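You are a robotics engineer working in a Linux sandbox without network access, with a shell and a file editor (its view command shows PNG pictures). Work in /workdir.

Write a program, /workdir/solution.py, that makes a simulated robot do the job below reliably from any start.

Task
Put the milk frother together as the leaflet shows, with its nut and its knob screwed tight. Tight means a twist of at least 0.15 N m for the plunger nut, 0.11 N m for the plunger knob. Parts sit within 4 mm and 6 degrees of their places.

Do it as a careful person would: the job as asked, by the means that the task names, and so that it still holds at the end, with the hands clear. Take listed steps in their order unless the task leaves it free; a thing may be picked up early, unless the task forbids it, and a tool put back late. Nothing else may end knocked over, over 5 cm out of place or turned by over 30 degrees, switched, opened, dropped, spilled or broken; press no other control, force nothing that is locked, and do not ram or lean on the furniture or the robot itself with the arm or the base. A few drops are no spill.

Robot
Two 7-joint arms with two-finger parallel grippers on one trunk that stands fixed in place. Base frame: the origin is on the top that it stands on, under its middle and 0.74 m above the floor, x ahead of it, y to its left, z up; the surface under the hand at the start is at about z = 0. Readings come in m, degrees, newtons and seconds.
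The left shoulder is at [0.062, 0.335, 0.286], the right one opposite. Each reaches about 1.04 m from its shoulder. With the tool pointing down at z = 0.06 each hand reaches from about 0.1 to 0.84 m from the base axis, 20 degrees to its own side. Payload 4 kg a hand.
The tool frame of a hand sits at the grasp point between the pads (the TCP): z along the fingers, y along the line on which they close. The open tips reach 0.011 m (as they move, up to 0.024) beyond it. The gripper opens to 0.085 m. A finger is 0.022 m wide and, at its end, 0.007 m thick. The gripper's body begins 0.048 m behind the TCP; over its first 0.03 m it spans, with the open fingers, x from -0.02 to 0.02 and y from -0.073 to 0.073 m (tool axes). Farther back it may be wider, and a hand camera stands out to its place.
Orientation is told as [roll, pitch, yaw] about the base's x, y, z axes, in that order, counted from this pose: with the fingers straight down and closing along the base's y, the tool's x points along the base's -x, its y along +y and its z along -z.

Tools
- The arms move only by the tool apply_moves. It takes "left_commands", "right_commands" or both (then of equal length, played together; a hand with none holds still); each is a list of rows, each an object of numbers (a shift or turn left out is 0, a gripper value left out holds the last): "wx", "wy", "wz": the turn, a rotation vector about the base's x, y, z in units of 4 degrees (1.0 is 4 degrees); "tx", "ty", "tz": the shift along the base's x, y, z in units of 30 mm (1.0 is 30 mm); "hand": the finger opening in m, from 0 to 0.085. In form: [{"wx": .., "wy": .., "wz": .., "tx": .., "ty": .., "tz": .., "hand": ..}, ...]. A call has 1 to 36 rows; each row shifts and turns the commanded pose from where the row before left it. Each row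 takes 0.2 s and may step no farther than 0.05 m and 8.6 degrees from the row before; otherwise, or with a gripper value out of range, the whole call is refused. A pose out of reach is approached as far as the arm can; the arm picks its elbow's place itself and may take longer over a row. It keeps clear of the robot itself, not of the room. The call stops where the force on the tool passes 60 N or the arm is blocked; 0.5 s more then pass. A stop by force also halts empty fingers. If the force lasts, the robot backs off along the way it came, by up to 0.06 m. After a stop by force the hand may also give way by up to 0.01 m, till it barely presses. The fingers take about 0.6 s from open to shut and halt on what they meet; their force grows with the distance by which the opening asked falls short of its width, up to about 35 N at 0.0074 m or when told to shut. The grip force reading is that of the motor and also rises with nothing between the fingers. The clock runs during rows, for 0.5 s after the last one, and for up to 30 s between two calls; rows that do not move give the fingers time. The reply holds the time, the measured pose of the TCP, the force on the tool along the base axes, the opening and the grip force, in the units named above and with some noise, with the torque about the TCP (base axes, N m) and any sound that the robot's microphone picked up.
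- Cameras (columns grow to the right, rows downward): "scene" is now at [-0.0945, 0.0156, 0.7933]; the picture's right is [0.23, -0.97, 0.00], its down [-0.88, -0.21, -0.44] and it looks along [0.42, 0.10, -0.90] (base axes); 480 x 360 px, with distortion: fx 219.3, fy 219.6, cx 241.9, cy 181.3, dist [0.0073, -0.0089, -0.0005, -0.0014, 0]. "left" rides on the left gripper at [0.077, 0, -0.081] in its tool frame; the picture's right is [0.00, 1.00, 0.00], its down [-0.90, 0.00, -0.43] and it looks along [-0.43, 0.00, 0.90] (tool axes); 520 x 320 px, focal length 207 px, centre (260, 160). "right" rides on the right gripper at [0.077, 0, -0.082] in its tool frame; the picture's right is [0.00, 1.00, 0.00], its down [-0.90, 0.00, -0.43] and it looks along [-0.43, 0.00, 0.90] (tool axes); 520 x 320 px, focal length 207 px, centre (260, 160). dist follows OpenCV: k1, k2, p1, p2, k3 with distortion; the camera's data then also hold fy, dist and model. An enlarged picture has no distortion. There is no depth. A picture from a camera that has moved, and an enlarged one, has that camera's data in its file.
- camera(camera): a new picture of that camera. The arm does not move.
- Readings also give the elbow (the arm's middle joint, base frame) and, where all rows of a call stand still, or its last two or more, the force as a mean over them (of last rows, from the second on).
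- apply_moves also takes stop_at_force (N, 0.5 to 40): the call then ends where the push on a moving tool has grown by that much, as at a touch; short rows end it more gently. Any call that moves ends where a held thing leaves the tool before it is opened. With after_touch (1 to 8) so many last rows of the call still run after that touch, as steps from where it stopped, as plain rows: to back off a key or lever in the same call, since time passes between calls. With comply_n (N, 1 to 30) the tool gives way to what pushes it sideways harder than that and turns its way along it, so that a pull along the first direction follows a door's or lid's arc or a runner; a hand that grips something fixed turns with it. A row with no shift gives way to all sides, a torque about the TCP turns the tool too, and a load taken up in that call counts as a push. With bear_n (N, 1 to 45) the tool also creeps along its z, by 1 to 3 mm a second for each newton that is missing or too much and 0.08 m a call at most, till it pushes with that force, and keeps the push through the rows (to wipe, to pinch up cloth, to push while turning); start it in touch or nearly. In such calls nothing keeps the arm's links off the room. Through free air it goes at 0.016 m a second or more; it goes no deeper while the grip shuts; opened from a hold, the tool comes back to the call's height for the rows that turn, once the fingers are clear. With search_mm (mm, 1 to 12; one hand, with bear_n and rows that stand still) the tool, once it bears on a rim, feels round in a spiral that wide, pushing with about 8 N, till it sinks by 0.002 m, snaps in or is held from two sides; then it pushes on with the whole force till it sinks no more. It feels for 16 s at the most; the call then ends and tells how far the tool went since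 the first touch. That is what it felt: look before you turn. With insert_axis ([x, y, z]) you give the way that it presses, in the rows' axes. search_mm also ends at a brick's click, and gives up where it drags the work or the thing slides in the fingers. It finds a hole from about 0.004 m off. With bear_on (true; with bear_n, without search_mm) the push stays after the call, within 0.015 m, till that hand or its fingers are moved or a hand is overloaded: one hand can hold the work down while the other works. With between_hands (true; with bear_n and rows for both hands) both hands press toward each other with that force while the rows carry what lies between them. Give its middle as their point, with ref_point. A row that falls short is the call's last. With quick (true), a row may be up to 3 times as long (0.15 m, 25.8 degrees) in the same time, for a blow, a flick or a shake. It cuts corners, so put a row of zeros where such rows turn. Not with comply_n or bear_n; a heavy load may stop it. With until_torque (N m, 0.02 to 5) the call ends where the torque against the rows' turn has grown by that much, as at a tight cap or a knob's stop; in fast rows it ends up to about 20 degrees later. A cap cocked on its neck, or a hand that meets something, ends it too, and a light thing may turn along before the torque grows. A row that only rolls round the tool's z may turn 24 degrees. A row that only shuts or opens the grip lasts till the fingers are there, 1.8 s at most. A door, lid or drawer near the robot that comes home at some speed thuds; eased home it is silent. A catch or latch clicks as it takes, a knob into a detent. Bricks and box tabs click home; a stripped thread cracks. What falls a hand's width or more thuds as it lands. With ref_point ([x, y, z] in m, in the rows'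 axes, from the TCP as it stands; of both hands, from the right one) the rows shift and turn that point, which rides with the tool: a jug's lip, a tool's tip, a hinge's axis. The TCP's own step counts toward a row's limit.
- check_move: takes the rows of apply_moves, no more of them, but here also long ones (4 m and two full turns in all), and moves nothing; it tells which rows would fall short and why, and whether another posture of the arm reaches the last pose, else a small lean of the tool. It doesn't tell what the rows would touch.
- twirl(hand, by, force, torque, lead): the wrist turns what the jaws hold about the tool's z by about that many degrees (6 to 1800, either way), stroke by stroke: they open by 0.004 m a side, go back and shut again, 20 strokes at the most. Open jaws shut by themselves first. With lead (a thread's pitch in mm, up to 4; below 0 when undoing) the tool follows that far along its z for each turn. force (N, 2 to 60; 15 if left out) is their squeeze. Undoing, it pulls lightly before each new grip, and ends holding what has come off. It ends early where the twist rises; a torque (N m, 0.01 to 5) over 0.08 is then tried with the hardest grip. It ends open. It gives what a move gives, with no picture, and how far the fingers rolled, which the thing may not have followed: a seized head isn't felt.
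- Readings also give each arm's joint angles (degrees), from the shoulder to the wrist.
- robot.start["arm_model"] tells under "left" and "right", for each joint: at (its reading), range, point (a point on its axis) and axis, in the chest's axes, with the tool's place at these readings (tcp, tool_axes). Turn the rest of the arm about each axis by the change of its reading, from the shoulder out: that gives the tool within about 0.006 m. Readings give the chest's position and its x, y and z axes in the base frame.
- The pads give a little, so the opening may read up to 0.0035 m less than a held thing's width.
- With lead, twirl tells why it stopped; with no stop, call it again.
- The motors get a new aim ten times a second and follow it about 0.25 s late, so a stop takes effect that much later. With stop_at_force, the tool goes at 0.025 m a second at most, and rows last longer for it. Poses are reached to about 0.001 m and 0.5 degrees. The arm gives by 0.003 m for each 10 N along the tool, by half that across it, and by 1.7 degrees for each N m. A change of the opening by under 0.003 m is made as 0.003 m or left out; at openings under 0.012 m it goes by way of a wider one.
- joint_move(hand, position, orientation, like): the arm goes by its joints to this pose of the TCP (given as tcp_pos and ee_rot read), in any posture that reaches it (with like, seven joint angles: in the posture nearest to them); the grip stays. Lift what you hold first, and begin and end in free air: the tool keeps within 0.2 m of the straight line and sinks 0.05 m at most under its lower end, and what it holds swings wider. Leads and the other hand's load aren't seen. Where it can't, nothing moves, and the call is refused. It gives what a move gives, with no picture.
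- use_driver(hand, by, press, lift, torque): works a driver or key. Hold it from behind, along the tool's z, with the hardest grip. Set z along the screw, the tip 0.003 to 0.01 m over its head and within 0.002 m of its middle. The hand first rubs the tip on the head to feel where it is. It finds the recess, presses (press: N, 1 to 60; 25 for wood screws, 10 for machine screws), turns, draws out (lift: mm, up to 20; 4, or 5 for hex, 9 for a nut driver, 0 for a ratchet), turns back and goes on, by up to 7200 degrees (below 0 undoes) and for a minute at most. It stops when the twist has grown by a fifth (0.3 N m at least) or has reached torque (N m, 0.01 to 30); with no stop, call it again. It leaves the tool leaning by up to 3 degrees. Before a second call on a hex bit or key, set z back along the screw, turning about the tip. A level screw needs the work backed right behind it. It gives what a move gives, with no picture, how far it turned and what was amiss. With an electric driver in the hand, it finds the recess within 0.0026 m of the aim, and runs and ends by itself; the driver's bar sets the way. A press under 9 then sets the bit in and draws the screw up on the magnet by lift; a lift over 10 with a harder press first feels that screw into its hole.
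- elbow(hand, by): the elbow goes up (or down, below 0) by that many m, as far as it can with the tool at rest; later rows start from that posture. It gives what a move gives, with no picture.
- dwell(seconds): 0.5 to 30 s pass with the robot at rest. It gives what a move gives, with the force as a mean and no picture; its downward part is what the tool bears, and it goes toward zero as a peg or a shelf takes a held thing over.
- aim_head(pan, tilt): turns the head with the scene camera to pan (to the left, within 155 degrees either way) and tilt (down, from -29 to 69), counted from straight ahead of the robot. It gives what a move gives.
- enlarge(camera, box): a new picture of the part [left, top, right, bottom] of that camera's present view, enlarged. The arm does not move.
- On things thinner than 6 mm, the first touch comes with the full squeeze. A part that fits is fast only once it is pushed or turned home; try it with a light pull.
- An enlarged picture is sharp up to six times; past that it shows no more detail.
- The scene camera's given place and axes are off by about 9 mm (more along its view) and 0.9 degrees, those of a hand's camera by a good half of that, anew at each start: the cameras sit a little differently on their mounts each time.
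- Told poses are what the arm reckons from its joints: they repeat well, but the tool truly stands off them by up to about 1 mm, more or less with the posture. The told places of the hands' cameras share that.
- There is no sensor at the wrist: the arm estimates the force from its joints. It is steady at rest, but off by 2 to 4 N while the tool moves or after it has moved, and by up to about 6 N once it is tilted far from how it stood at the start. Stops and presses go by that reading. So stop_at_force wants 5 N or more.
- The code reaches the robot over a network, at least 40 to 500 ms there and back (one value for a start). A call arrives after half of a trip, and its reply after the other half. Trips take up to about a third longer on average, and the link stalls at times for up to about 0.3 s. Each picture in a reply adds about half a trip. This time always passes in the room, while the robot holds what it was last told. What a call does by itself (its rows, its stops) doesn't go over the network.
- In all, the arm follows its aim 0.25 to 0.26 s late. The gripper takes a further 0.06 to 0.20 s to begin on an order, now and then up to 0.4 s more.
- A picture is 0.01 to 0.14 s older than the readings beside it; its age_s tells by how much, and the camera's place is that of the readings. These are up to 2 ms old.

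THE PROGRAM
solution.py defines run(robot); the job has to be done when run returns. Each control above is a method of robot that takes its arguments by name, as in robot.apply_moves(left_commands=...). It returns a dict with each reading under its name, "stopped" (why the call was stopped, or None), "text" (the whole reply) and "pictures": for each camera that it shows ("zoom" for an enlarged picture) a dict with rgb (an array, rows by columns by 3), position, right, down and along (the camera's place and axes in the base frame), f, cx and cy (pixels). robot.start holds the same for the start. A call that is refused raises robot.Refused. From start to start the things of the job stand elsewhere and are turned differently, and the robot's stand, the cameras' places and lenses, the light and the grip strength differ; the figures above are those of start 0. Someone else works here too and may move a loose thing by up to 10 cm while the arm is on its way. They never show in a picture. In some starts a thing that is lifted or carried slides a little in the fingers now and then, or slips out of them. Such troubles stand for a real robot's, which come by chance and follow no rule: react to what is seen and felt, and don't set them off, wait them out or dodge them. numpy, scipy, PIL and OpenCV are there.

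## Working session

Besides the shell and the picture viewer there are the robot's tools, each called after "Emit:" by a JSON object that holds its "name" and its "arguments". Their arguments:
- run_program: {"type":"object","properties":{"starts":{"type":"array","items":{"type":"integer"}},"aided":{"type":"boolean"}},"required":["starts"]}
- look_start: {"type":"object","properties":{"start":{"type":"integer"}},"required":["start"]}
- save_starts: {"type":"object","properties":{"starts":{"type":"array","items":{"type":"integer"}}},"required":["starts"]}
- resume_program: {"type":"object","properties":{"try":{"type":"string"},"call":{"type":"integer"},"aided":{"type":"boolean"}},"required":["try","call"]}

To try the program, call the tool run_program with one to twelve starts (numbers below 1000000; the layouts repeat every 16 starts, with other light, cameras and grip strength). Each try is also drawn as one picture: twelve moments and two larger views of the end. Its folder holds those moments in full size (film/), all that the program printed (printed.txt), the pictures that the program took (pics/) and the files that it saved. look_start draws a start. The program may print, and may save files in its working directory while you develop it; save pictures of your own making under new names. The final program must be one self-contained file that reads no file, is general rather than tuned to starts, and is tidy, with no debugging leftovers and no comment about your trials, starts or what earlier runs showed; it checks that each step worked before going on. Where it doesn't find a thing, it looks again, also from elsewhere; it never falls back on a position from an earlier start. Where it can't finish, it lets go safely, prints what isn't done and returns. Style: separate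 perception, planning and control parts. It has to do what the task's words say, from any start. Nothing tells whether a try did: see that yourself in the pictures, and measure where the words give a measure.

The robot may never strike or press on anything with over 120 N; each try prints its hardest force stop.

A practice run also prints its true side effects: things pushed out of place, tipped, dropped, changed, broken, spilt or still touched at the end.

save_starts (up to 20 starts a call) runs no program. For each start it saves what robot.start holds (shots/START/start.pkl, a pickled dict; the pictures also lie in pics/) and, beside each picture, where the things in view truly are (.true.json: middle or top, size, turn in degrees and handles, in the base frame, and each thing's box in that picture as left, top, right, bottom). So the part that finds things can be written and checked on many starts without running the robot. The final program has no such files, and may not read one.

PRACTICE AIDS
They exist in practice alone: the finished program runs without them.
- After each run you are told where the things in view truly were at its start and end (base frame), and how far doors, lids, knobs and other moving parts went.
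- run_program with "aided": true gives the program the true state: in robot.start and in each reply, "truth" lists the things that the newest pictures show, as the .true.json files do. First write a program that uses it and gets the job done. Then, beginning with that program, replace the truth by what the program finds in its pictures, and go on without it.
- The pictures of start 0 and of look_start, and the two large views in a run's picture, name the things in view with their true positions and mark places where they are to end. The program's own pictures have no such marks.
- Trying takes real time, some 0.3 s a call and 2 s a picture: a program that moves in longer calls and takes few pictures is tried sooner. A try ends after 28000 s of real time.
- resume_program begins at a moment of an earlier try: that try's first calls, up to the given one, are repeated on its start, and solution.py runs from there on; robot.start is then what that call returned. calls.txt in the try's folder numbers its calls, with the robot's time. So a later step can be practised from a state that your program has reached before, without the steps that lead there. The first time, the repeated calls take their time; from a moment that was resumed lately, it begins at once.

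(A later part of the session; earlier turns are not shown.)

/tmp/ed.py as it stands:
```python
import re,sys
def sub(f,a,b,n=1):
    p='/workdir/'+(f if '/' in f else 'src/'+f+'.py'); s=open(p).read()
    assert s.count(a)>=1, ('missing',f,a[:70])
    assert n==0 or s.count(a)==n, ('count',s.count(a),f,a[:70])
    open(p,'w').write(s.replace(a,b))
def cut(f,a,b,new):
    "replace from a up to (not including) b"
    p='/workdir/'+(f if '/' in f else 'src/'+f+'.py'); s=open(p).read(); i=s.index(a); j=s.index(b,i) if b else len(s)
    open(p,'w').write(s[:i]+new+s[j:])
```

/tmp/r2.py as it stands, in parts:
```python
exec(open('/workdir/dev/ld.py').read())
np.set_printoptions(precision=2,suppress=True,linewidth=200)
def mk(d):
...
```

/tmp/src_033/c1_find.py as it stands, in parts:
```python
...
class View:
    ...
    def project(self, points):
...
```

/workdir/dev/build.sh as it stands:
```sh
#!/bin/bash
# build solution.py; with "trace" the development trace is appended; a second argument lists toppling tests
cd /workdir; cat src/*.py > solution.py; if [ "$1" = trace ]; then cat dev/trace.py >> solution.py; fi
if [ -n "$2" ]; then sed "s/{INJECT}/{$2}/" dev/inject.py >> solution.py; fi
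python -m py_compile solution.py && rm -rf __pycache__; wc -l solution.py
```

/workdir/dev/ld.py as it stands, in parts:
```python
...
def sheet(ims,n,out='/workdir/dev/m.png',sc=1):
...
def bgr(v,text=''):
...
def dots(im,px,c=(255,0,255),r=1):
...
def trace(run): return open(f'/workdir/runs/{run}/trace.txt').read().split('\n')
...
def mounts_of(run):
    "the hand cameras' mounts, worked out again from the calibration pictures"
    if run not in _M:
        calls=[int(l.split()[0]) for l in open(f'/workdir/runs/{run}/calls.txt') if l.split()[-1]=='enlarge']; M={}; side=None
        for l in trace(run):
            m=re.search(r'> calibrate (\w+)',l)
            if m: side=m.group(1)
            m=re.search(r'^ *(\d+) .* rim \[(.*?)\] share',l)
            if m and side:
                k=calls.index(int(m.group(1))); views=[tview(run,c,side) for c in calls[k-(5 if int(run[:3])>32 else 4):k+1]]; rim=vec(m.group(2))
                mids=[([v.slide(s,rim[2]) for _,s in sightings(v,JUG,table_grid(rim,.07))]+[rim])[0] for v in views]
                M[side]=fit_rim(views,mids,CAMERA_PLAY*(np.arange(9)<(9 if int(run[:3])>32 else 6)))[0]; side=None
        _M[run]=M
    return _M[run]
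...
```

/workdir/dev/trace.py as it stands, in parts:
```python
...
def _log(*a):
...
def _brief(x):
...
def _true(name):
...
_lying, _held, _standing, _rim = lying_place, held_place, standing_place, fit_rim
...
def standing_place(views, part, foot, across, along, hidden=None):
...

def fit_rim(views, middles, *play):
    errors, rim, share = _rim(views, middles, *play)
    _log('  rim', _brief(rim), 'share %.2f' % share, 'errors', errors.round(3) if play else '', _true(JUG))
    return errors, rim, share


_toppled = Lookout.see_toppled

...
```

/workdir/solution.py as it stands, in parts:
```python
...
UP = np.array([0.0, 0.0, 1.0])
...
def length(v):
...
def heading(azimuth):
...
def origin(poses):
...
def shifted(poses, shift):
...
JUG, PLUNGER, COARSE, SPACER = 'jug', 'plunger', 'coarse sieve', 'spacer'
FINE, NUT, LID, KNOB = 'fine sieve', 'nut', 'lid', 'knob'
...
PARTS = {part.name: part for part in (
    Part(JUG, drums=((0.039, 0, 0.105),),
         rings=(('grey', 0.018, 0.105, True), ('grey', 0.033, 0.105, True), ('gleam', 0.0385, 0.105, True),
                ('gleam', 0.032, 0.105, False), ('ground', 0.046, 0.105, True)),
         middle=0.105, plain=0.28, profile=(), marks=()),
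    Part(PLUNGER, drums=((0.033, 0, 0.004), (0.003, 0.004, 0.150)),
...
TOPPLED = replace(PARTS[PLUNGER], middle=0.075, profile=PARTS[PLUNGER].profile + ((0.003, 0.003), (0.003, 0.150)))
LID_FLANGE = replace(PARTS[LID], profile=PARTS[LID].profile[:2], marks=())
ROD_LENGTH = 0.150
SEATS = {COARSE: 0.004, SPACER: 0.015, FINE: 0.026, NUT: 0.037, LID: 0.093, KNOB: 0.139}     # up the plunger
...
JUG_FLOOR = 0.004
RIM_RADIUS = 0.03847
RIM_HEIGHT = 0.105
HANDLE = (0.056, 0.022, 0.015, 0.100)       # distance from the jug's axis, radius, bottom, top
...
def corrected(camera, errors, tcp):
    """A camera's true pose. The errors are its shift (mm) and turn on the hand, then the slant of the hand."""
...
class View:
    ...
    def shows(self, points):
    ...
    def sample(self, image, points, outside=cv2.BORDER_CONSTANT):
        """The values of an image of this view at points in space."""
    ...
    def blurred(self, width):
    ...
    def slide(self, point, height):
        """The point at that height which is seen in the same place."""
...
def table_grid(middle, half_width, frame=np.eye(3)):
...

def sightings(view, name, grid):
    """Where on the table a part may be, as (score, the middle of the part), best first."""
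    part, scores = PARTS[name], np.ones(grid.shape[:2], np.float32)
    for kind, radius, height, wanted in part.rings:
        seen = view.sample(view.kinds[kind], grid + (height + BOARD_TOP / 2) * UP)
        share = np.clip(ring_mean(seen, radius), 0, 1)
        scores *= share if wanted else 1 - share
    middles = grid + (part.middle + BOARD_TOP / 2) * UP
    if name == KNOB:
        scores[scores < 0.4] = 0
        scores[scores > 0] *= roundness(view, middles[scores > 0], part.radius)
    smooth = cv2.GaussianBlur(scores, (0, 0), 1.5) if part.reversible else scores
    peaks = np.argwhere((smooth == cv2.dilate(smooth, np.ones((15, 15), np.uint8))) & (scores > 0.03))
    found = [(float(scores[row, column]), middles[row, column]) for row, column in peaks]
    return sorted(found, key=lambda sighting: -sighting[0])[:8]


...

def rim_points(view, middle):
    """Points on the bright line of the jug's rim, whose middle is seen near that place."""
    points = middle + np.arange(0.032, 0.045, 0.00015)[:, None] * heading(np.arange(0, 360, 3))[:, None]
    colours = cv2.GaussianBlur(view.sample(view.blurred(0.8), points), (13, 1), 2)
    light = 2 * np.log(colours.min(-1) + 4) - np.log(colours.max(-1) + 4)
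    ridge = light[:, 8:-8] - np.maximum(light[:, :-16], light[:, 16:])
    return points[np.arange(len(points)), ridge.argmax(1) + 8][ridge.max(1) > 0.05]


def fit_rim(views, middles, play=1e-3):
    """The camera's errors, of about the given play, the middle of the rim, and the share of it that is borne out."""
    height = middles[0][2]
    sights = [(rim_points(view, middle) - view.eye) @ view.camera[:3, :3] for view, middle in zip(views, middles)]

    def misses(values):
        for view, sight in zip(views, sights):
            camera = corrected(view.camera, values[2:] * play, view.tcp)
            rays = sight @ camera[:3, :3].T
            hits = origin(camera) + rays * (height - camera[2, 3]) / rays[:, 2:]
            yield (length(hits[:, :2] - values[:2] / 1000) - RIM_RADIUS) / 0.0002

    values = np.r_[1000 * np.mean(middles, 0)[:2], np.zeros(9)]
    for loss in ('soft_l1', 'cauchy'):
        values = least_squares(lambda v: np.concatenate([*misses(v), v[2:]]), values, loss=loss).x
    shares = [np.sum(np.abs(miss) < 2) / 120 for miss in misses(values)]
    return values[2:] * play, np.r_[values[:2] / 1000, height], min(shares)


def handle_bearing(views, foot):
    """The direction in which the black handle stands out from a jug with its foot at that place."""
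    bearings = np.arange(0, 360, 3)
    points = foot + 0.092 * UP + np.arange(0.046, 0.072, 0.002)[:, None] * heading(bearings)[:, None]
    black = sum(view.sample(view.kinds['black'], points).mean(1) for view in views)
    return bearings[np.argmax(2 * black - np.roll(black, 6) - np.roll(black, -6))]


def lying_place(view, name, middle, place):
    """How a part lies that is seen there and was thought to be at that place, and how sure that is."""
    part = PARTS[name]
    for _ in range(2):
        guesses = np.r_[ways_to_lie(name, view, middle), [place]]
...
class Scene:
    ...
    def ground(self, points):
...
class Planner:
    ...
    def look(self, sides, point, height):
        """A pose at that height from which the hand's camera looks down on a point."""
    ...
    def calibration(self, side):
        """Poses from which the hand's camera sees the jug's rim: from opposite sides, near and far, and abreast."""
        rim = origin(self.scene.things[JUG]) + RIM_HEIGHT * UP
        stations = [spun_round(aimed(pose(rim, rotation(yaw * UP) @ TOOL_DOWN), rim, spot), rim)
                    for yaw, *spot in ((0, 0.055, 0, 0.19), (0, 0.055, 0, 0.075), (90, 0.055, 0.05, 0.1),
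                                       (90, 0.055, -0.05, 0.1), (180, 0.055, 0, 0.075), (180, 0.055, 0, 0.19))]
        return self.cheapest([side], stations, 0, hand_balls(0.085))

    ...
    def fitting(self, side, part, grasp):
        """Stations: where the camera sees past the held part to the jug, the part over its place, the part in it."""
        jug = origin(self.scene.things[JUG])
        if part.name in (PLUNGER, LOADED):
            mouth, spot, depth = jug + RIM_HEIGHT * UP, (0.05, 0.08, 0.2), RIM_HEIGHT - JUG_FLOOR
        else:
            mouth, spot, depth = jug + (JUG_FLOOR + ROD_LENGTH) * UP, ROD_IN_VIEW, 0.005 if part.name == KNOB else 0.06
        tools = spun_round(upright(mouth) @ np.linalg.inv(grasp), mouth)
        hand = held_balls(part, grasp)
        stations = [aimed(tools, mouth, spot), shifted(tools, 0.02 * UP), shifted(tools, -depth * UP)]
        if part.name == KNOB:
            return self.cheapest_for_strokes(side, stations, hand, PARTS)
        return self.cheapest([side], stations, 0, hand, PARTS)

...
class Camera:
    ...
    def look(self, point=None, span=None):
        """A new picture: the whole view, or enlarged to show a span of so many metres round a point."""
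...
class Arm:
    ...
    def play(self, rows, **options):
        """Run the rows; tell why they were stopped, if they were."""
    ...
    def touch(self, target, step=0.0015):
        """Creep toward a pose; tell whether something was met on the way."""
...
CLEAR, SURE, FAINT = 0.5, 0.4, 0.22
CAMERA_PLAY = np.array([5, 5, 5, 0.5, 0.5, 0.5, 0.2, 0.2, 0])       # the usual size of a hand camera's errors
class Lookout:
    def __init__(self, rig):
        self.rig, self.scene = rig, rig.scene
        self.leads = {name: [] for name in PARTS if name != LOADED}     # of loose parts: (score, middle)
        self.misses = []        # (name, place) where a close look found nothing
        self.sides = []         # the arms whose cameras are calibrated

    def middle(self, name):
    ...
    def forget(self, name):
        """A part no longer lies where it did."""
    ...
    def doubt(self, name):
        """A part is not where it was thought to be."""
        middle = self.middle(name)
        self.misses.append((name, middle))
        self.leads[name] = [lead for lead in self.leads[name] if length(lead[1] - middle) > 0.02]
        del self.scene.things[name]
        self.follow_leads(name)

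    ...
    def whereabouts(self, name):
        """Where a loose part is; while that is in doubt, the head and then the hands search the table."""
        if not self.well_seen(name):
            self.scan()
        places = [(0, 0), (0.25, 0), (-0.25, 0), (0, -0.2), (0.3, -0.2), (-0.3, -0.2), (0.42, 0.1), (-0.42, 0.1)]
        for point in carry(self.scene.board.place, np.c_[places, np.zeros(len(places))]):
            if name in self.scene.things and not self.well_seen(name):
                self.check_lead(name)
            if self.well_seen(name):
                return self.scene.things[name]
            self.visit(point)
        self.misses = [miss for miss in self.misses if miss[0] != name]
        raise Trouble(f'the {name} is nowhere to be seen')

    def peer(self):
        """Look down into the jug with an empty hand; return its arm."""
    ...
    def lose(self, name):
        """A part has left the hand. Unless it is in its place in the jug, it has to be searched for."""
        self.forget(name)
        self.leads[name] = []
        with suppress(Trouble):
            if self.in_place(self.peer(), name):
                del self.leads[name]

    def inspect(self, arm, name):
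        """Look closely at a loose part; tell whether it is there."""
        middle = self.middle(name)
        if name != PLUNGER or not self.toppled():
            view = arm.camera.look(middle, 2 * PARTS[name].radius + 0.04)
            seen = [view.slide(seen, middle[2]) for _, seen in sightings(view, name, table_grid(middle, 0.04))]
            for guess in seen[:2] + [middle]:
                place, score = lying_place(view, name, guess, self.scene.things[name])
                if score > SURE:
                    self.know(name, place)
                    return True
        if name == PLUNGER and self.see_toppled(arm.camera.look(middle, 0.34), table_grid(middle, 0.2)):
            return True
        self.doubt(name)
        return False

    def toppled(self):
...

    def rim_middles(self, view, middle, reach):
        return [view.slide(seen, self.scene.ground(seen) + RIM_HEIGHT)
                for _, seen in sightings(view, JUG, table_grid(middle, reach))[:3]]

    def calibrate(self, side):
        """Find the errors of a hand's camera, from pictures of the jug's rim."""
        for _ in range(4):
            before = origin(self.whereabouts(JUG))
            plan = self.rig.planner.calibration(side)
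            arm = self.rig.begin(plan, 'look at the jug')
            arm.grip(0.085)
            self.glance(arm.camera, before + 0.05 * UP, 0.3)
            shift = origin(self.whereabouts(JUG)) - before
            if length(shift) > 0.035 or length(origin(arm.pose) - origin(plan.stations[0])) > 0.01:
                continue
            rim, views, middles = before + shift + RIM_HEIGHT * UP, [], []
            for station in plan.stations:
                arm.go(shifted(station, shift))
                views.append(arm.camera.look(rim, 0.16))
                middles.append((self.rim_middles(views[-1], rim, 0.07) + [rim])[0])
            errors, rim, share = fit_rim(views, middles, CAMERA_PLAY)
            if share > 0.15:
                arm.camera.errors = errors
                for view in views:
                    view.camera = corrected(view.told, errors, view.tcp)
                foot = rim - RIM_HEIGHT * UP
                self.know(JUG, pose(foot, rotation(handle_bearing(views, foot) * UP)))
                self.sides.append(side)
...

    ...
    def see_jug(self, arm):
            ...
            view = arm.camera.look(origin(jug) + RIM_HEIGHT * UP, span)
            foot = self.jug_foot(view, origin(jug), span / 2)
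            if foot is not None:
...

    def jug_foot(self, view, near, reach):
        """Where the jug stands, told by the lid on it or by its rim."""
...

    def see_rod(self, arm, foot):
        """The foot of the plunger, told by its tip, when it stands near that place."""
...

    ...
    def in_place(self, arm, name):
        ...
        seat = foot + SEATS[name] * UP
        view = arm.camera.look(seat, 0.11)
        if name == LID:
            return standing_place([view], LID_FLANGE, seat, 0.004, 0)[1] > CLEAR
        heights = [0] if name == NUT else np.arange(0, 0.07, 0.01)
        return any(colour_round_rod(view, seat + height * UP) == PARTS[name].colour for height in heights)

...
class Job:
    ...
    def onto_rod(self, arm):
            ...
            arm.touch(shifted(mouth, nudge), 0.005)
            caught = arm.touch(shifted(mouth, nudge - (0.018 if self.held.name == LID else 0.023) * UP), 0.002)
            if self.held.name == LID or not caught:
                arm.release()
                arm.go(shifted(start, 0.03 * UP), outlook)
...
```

```bash
cd /workdir && cat > /tmp/e2.py <<'EOF'
exec(open('/tmp/ed.py').read())
cut('c3_jug','def rim_points(','def handle_bearing','''def rim_points(view, middle):
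    """Points where the jug's top, whose middle is seen near that place, meets the green or the wood behind it."""
    points = middle + np.arange(0.032, 0.048, 0.00015)[:, None] * heading(np.arange(0, 360, 3))[:, None]
    colours = cv2.GaussianBlur(view.sample(view.blurred(0.8), points, cv2.BORDER_REPLICATE), (13, 1), 2)
    tint = (colours[..., 1] - colours[..., 2]) / (colours[..., 1].mean(1, keepdims=True) + 4)
    rise = tint[:, 10:] - tint[:, :-10]
    points = points[np.arange(len(points)), rise.argmax(1) + 5]
    return points[(rise.max(1) > 0.04) & view.shows(points)]


def fit_rim(views, middles, radius, play=1e-3):
    """Fit a level circle to the jug's top, and with it errors of the camera that have about the given play.

    Returns these errors, the circle's middle and how far off it each point of each view is.
    """
    height = middles[0][2]
    sights = [(rim_points(view, middle) - view.eye) @ view.camera[:3, :3] for view, middle in zip(views, middles)]

    def misses(values):
        for view, sight in zip(views, sights):
            camera = corrected(view.camera, values[2:] * play, view.tcp)
            rays = sight @ camera[:3, :3].T
            hits = origin(camera) + rays * (height - camera[2, 3]) / rays[:, 2:]
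            yield length(hits[:, :2] - values[:2] / 1000) - radius

    values = np.r_[1000 * np.mean(middles, 0)[:2], np.zeros(9)]
    for loss in ('soft_l1', 'cauchy'):
        values = least_squares(lambda v: np.r_[np.concatenate([*misses(v)]) / 0.0002, v[2:]], values, loss=loss).x
    return values[2:] * play, np.r_[values[:2] / 1000, height], list(misses(values))


def share_within(misses, tolerance):
    """How much of a circle its points bear out."""
    return np.sum(np.abs(misses) < tolerance) / 120


def jug_place(view, rim):
    """For a jug whose rim is seen near that place: its foot, whether the lid is on it, and how sure that is."""
    found = []
    for lidded, radius, rise in ((False, PARTS[JUG].radius, 0), (True, PARTS[LID].radius, 0.0025)):
        _, middle, misses = fit_rim([view], [view.slide(rim, rim[2] + rise)], radius)
        found.append((middle - (RIM_HEIGHT + rise) * UP, lidded, share_within(misses[0], 0.0005)))
    return max(found, key=lambda result: result[2])


''')
sub('b_parts','''LID_FLANGE = replace(PARTS[LID], profile=PARTS[LID].profile[:2], marks=())
''','''JUG_TOP = replace(PARTS[JUG], rings=tuple(('ground', radius, 0.105, radius > 0.04) for radius in (0.02, 0.034, 0.047)))
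''')
sub('b_parts','RIM_RADIUS = 0.03847\n','')
sub('c1_find','''def sightings(view, name, grid):''','''def sightings(view, part, grid):''')
sub('c1_find','''    part, scores = PARTS[name], np.ones(grid.shape[:2], np.float32)''','''    scores = np.ones(grid.shape[:2], np.float32)''')
sub('c1_find','''    if name == KNOB:
        scores[scores < 0.4] = 0''','''    if part.name == KNOB:
        scores[scores < 0.4] = 0''')
sub('f_lookout','sightings(view, name, grid)','sightings(view, PARTS[name], grid)')
sub('f_lookout','''            view = arm.camera.look(middle, 2 * PARTS[name].radius + 0.04)
            seen = [view.slide(seen, middle[2]) for _, seen in sightings(view, name, table_grid(middle, 0.04))]''','''            view = arm.camera.look(middle, 2 * part.radius + 0.04)
            seen = [view.slide(seen, middle[2]) for _, seen in sightings(view, part, table_grid(middle, 0.04))]''')
sub('f_lookout','''        middle = self.middle(name)
        if name != PLUNGER or not self.toppled():''','''        part, middle = PARTS[name], self.middle(name)
        if name != PLUNGER or not self.toppled():''')
cut('f_lookout','    def rim_middles(','    def calibrate','''    def jug_in(self, view, near, reach):
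        """The foot of the jug, if that is seen within reach of a place, and whether the lid is on it."""
        rims = [view.slide(seen, self.scene.ground(seen) + RIM_HEIGHT)
                for _, seen in sightings(view, JUG_TOP, table_grid(near, reach))[:3]]
        for rim in [near + RIM_HEIGHT * UP] + rims:
            foot, lidded, share = jug_place(view, rim)
            if share > CLEAR:
                return foot, lidded
        return None, False

''')
sub('f_lookout','''                middles.append((self.rim_middles(views[-1], rim, 0.07) + [rim])[0])
            errors, rim, share = fit_rim(views, middles, CAMERA_PLAY)
            if share > 0.15:''','''                seen = sightings(views[-1], JUG_TOP, table_grid(rim, 0.05))
                middles.append(views[-1].slide(seen[0][1], rim[2]) if seen else rim)
            errors, rim, misses = fit_rim(views, middles, PARTS[JUG].radius, CAMERA_PLAY)
            if all(share_within(miss, 0.0015) > CLEAR for miss in misses):''')
sub('f_lookout','foot = self.jug_foot(view, origin(jug), span / 2)','foot, _ = self.jug_in(view, origin(jug), span / 2)')
cut('f_lookout','    def jug_foot(','    def see_rod(','')
sub('f_lookout','''        view = arm.camera.look(seat, 0.11)
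        if name == LID:
            return standing_place([view], LID_FLANGE, seat, 0.004, 0)[1] > CLEAR
''','''        view = arm.camera.look(seat, 0.11)
        if name == LID:
            return self.jug_in(view, origin(self.scene.things[JUG]), 0.02)[1]
''')
sub('d_planning','''((0, 0.055, 0, 0.19), (0, 0.055, 0, 0.075), (90, 0.055, 0.05, 0.1),
                                       (90, 0.055, -0.05, 0.1), (180, 0.055, 0, 0.075), (180, 0.055, 0, 0.19))]''','''((0, 0.05, 0, 0.19), (0, 0.045, 0, 0.08), (90, 0.045, 0.05, 0.1),
                                       (90, 0.045, -0.05, 0.1), (180, 0.045, 0, 0.08), (180, 0.05, 0, 0.19))]''')

# a part that left the hand and is nowhere on the table is looked for in the jug again
sub('f_lookout','''        self.sides = []         # the arms whose cameras are calibrated
''','''        self.lost = set()       # the parts that have left the hand unseen
        self.sides = []         # the arms whose cameras are calibrated
''')
sub('f_lookout','''        self.misses = [miss for miss in self.misses if miss[0] != name]
''','''        self.misses = [miss for miss in self.misses if miss[0] != name]
        if name in self.lost:
            self.lose(name)
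''')
sub('f_lookout','''        self.forget(name)
        self.leads[name] = []
''','''        self.forget(name)
        self.lost.add(name)
        self.leads[name] = []
''')
sub('g_job','''            caught = arm.touch(shifted(mouth, nudge - (0.018 if self.held.name == LID else 0.023) * UP), 0.002)
            if self.held.name == LID or not caught:
''','''            arm.touch(shifted(mouth, nudge - 0.023 * UP), 0.002)
            if origin(arm.pose)[2] < origin(mouth)[2] - 0.0105:
''')
cut('dev/trace.py','def fit_rim(','_toppled = ','''def fit_rim(views, middles, radius, *play):
    errors, rim, misses = _rim(views, middles, radius, *play)
    _log('  rim', _brief(rim), 'share %.2f' % min(share_within(m, .0005) for m in misses), 'r', radius, 'errors', errors.round(3) if play else '', _true(JUG))
    return errors, rim, misses


''')
sub('dev/ld.py',"mids=[([v.slide(s,rim[2]) for _,s in sightings(v,JUG,table_grid(rim,.07))]+[rim])[0] for v in views]","mids=[([v.slide(s,rim[2]) for _,s in sightings(v,JUG_TOP,table_grid(rim,.05))]+[rim])[0] for v in views]")
sub('dev/ld.py',"fit_rim(views,mids,CAMERA_PLAY*","fit_rim(views,mids,.039,CAMERA_PLAY*")
EOF
python /tmp/e2.py && dev/build.sh && awk 'length>120' solution.py; grep -n "sightings(" src/*.py
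cat > /tmp/r3.py <<'EOF'
exec(open('/tmp/r2.py').read().split("ridge=")[0])
out=[]
for run,side,views,mids,t in D:
    views=[mk(d) for d in views]; new=int(run[:3])>32
    rim=np.r_[t[:2]+np.random.randn(2)*.006,.115]
    seen=[sightings(v,JUG_TOP,table_grid(rim,.05)) for v in views]
    m2=[v.slide(s[0][1],.115) if s else rim for v,s in zip(views,seen)]
    e,c,ms=fit_rim(views,m2,.039,CAMERA_PLAY*(np.arange(9)<(9 if new else 6)))
    out.append('%s%s %.2f d%.1f s%.2f e%.1f'%(run[9:],side[0],min(s[0][0] for s in seen),max(length(a-b) for a,b in zip(mids,m2))*1e3,min(share_within(m,.0015) for m in ms),length((c-t)[:2])*1e3))
for i in range(0,len(out),5): print(' | '.join(out[i:i+5]))
EOF
python /tmp/r3.py
```

```text
2103 solution.py
src/c1_find.py:115:def sightings(view, part, grid):
src/f_lookout.py:65:            for score, middle in sightings(view, PARTS[name], grid):
src/f_lookout.py:154:            seen = [view.slide(seen, middle[2]) for _, seen in sightings(view, part, table_grid(middle, 0.04))]
src/f_lookout.py:182:                for _, seen in sightings(view, JUG_TOP, table_grid(near, reach))[:3]]
src/f_lookout.py:204:                seen = sightings(views[-1], JUG_TOP, table_grid(rim, 0.05))
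65l 0.79 d4.8 s0.98 e0.8 | 65r 0.65 d5.9 s0.82 e1.3 | 68l 0.76 d4.5 s0.88 e1.5 | 68r 0.65 d7.3 s0.88 e1.3 | 73l 0.59 d6.3 s0.80 e0.7
73r 0.75 d3.8 s0.82 e0.7 | 74l 0.64 d7.6 s0.96 e1.0 | 74r 0.87 d4.5 s0.95 e1.0 | 76l 0.81 d6.9 s0.86 e1.5 | 76r 0.86 d5.9 s0.78 e0.7
77l 0.75 d5.5 s0.78 e0.4 | 77r 0.61 d7.5 s0.86 e1.2 | 32l 0.72 d7.2 s0.96 e1.6 | 32r 0.84 d6.5 s0.92 e0.9 | 44l 0.64 d5.5 s0.91 e1.2
44r 0.83 d5.1 s0.77 e0.3 | 48l 0.75 d4.7 s0.97 e0.7 | 48r 0.71 d7.5 s0.88 e1.2 | 56l 0.65 d5.3 s0.92 e0.4 | 56r 0.78 d4.7 s0.84 e1.0
58l 0.77 d4.8 s0.95 e0.8 | 58r 0.66 d6.4 s0.95 e1.8 | 61l 0.90 d5.8 s0.97 e0.6 | 61r 0.63 d6.4 s0.84 e1.3 | 66l 0.76 d4.3 s0.96 e1.2
66r 0.66 d6.1 s0.94 e0.6 | 67l 0.64 d4.5 s0.97 e1.5 | 67r 0.78 d4.0 s0.93 e0.2 | 69l 0.75 d6.2 s0.84 e0.7 | 69r 0.70 d5.0 s0.83 e0.9
70l 0.63 d5.2 s0.95 e3.6 | 70r 0.63 d4.8 s0.91 e0.6 | 76l 0.75 d6.4 s0.87 e1.7 | 76r 0.84 d5.0 s0.78 e0.5 | 84l 0.70 d3.4 s0.82 e0.6
84r 0.59 d7.5 s0.86 e1.2 | 32l 0.61 d8.0 s0.97 e1.5 | 32r 0.65 d6.2 s0.94 e0.8 | 48l 0.72 d4.1 s0.93 e0.5 | 48r 0.67 d5.6 s0.90 e1.4
58l 0.88 d4.1 s0.96 e0.8 | 58r 0.58 d7.4 s0.95 e1.6 | 61l 0.70 d7.2 s0.91 e0.4 | 61r 0.78 d6.5 s0.82 e0.9 | 70l 0.90 d3.9 s0.89 e2.5
70r 0.74 d4.5 s0.97 e0.7 | 71l 0.76 d5.0 s0.93 e0.8 | 71r 0.86 d4.4 s0.93 e0.8 | 75l 0.65 d8.3 s0.86 e0.5 | 75r 0.63 d6.5 s0.96 e1.6
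78l 0.75 d5.7 s0.97 e1.0 | 78r 0.57 d4.5 s0.96 e0.6 | 80l 0.73 d6.3 s0.94 e0.7 | 80r 0.79 d8.0 s0.91 e0.5 | 84l 0.69 d4.0 s0.93 e1.0
84r 0.80 d8.0 s0.87 e1.4 | 90l 0.69 d6.0 s0.97 e1.4 | 90r 0.74 d5.5 s0.97 e0.9 | 93l 0.61 d7.2 s0.88 e0.5 | 93r 0.72 d4.4 s0.86 e1.3
```

```bash
cd /workdir && cat > /tmp/r4.py <<'EOF'
exec(open('/workdir/dev/ld.py').read())
np.set_printoptions(precision=2,suppress=True,linewidth=200)
R=[]; ims=[]
for run in sorted(f.split('/')[-2] for f in glob.glob(f'/workdir/runs/{sys.argv[1]}/trace.txt')):
    L=trace(run); done=set(); lidz=0; jug=None; cal=0
    for i,l in enumerate(L):
        m=re.search(r'\* truth frother lid \[(.*?)\]',l)
        if m: lidz=eval(m.group(1))[2]
        m=re.search(r'\* truth frother jug (\[.*?\]) (\S+)',l)
        if m: jug=np.array(eval(m.group(1)))-.019*heading(float(m.group(2))+90)
        if 'attempt put the plunger into' in l: cal=1
        m=re.search(r'^ *(\d+) .* (rim|standing lid) \[',l)
        if not(m and cal) or int(m.group(1)) in done: continue
        c=int(m.group(1)); done.add(c); v=seen(run,c); near=np.r_[jug[:2],.115]
        if not v.shows(near): continue
        a=[]
        for radius,rise in ((.039,0),(.041,.0025)):
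            _,mid,ms=fit_rim([v],[v.slide(near,.115+rise)],radius); a.append(share_within(ms[0],.0005))
        s=sightings(v,JUG_TOP,table_grid(near+[.03,-.02,0],.12)); rank=[k for k,(sc,p) in enumerate(s) if length((p-near)[:2])<.006]
        false=max([jug_place(v,v.slide(p,.115))[2] for sc,p in s[:4] if length((p-near)[:2])>.015]+[0])
        off=[jug_place(v,near+d*heading(np.random.rand()*360)) for d in (.004,.007,.012)]
        bad=max([o[2] for o in off if length((o[0]-near)[:2])>.0045]+[0])
        on=abs(lidz-.121)<.002; R.append((on,a[0],a[1],rank[0] if rank else 9,false,bad))
        if a[on]<.62 or a[1-on]>.45 or not rank or rank[0] or false>.35 or bad>.35:
            print(run,c,on,np.array(a),rank,'false %.2f bad %.2f'%(false,bad)); ims.append(bgr(v,'%s %d'%(run[9:],c))); dots(ims[-1],v.project(rim_points(v,near)))
R=np.array(R,float)
for on in (0,1):
    r=R[R[:,0]==on]; print(on,len(r),'\n',np.percentile(r[:,1:],(0,5,50,95,100),axis=0).T)
if ims: sheet(ims[:16],4,sc=.9)
EOF
time python /tmp/r4.py '03[23]*'
```

```text
032_start44 176 False [0.55 0.25] [0] false 0.13 bad 0.00
032_start44 193 False [0.62 0.23] [0] false 0.03 bad 0.00
032_start44 372 False [0.53 0.27] [0] false 0.11 bad 0.00
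032_start56 209 False [0.61 0.26] [0] false 0.16 bad 0.00
032_start61 101 False [1.   0.24] [] false 0.07 bad 0.00
032_start61 156 False [0.53 0.23] [] false 0.12 bad 0.00
032_start61 177 False [0.44 0.24] [0] false 0.12 bad 0.00
032_start61 194 False [0.5  0.27] [0] false 0.12 bad 0.00
032_start66 158 False [0.58 0.24] [0] false 0.00 bad 0.00
032_start66 388 True [0.23 1.  ] [] false 0.00 bad 0.00
032_start66 405 True [0.24 0.99] [] false 0.00 bad 0.00
032_start67 173 False [0.88 0.3 ] [] false 0.04 bad 0.00
032_start70 52 False [0.82 0.28] [] false 0.12 bad 0.85
032_start70 75 False [0.96 0.28] [] false 0.08 bad 0.97
032_start70 108 False [0.88 0.28] [] false 0.05 bad 0.00
032_start70 202 False [0.88 0.27] [] false 0.14 bad 0.68
032_start70 287 False [0.6  0.27] [0] false 0.18 bad 0.00
032_start70 498 True [0.26 0.53] [0] false 0.00 bad 0.00
032_start70 583 True [0.25 0.96] [] false 0.00 bad 0.00
032_start76 210 False [0.57 0.27] [0] false 0.12 bad 0.00
032_start76 227 False [0.88 0.29] [] false 0.03 bad 0.00
032_start76 238 False [0.53 0.28] [0] false 0.10 bad 0.00
032_start76 244 False [0.88 0.25] [] false 0.12 bad 0.00
032_start76 402 False [0.97 0.24] [] false 0.12 bad 0.00
032_start76 477 True [0.23 0.97] [] false 0.02 bad 0.00
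033_start32 215 False [0.53 0.22] [] false 0.11 bad 0.00
033_start32 414 False [0.56 0.24] [0] false 0.00 bad 0.00
033_start32 416 False [0.59 0.23] [0] false 0.03 bad 0.00
033_start32 437 False [0.43 0.26] [0] false 0.12 bad 0.00
033_start48 179 False [0.93 0.25] [] false 0.02 bad 0.00
033_start48 378 False [0.62 0.26] [0] false 0.09 bad 0.00
033_start48 408 True [0.24 0.98] [] false 0.00 bad 0.00
033_start48 430 True [0.26 1.  ] [] false 0.00 bad 0.00
033_start61 131 False [1.   0.25] [] false 0.13 bad 0.00
033_start61 157 False [0.53 0.25] [0] false 0.11 bad 0.00
033_start61 358 False [0.52 0.23] [0] false 0.12 bad 0.00
033_start61 445 True [0.23 0.95] [] false 0.00 bad 0.00
033_start70 164 False [0.97 0.26] [] false 0.11 bad 0.00
033_start70 232 False [0.92 0.23] [] false 0.10 bad 0.00
033_start70 245 False [0.54 0.27] [] false 0.07 bad 0.00
033_start71 111 False [0.95 0.28] [] false 0.03 bad 0.00
033_start71 525 False [0.6  0.25] [0] false 0.11 bad 0.00
033_start75 169 False [0.53 0.24] [0] false 0.08 bad 0.00
033_start75 244 False [0.62 0.26] [0] false 0.02 bad 0.00
033_start78 95 False [0.96 0.31] [] false 0.68 bad 0.00
033_start78 504 True [0.24 1.  ] [] false 0.02 bad 0.00
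033_start80 190 False [0.58 0.32] [] false 0.03 bad 0.00
033_start90 56 False [1.   0.28] [] false 0.00 bad 0.00
033_start90 194 False [0.59 0.25] [0] false 0.04 bad 0.00
033_start90 211 False [0.6  0.28] [0] false 0.00 bad 0.00
033_start90 222 False [0.54 0.27] [0] false 0.03 bad 0.00
033_start90 385 False [1.   0.28] [] false 0.20 bad 0.00
033_start90 406 False [0.62 0.27] [0] false 0.12 bad 0.00
033_start93 176 False [0.45 0.25] [0] false 0.12 bad 0.00
033_start93 193 False [0.41 0.25] [0] false 0.12 bad 0.00
033_start93 354 False [0.57 0.26] [0] false 0.07 bad 0.00
0 191 
 [[0.41 0.53 0.91 1.   1.  ]
 [0.18 0.23 0.27 0.3  0.33]
 [0.   0.   0.   9.   9.  ]
 [0.   0.   0.11 0.21 0.68]
 [0.   0.   0.   0.   0.97]]
1 58 
 [[0.22 0.22 0.23 0.26 0.27]
 [0.53 0.94 0.96 1.   1.  ]
 [0.   0.   0.   9.   9.  ]
 [0.   0.   0.   0.03 0.07]
 [0.   0.   0.   0.   0.  ]]
real	1m45.324s
user	1m43.723s
sys	0m1.469s
```

```bash
cd /workdir; ls; wc -l src/*; cat src/c3_jug.py
```

```text
dev
pics
runs
shots
solution.py
src
start0
   136 src/a_geometry.py
   101 src/b_parts.py
   172 src/c1_find.py
   112 src/c2_fit.py
    53 src/c3_jug.py
    95 src/c4_places.py
   489 src/d_planning.py
   243 src/e_control.py
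   312 src/f_lookout.py
   390 src/g_job.py
  2103 total
def rim_points(view, middle):
    """Points where the jug's top, whose middle is seen near that place, meets the green or the wood behind it."""
    points = middle + np.arange(0.032, 0.048, 0.00015)[:, None] * heading(np.arange(0, 360, 3))[:, None]
    colours = cv2.GaussianBlur(view.sample(view.blurred(0.8), points, cv2.BORDER_REPLICATE), (13, 1), 2)
    tint = (colours[..., 1] - colours[..., 2]) / (colours[..., 1].mean(1, keepdims=True) + 4)
    rise = tint[:, 10:] - tint[:, :-10]
    points = points[np.arange(len(points)), rise.argmax(1) + 5]
    return points[(rise.max(1) > 0.04) & view.shows(points)]


def fit_rim(views, middles, radius, play=1e-3):
    """Fit a level circle to the jug's top, and with it errors of the camera that have about the given play.

    Returns these errors, the circle's middle and how far off it each point of each view is.
    """
    height = middles[0][2]
    sights = [(rim_points(view, middle) - view.eye) @ view.camera[:3, :3] for view, middle in zip(views, middles)]

    def misses(values):
        for view, sight in zip(views, sights):
            camera = corrected(view.camera, values[2:] * play, view.tcp)
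            rays = sight @ camera[:3, :3].T
            hits = origin(camera) + rays * (height - camera[2, 3]) / rays[:, 2:]
            yield length(hits[:, :2] - values[:2] / 1000) - radius

    values = np.r_[1000 * np.mean(middles, 0)[:2], np.zeros(9)]
    for loss in ('soft_l1', 'cauchy'):
        values = least_squares(lambda v: np.r_[np.concatenate([*misses(v)]) / 0.0002, v[2:]], values, loss=loss).x
    return values[2:] * play, np.r_[values[:2] / 1000, height], list(misses(values))


def share_within(misses, tolerance):
    """How much of a circle its points bear out."""
    return np.sum(np.abs(misses) < tolerance) / 120


def jug_place(view, rim):
    """For a jug whose rim is seen near that place: its foot, whether the lid is on it, and how sure that is."""
    found = []
    for lidded, radius, rise in ((False, PARTS[JUG].radius, 0), (True, PARTS[LID].radius, 0.0025)):
        _, middle, misses = fit_rim([view], [view.slide(rim, rim[2] + rise)], radius)
        found.append((middle - (RIM_HEIGHT + rise) * UP, lidded, share_within(misses[0], 0.0005)))
    return max(found, key=lambda result: result[2])


def handle_bearing(views, foot):
    """The direction in which the black handle stands out from a jug with its foot at that place."""
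    bearings = np.arange(0, 360, 3)
    points = foot + 0.092 * UP + np.arange(0.046, 0.072, 0.002)[:, None] * heading(bearings)[:, None]
    black = sum(view.sample(view.kinds['black'], points).mean(1) for view in views)
    return bearings[np.argmax(2 * black - np.roll(black, 6) - np.roll(black, -6))]
```

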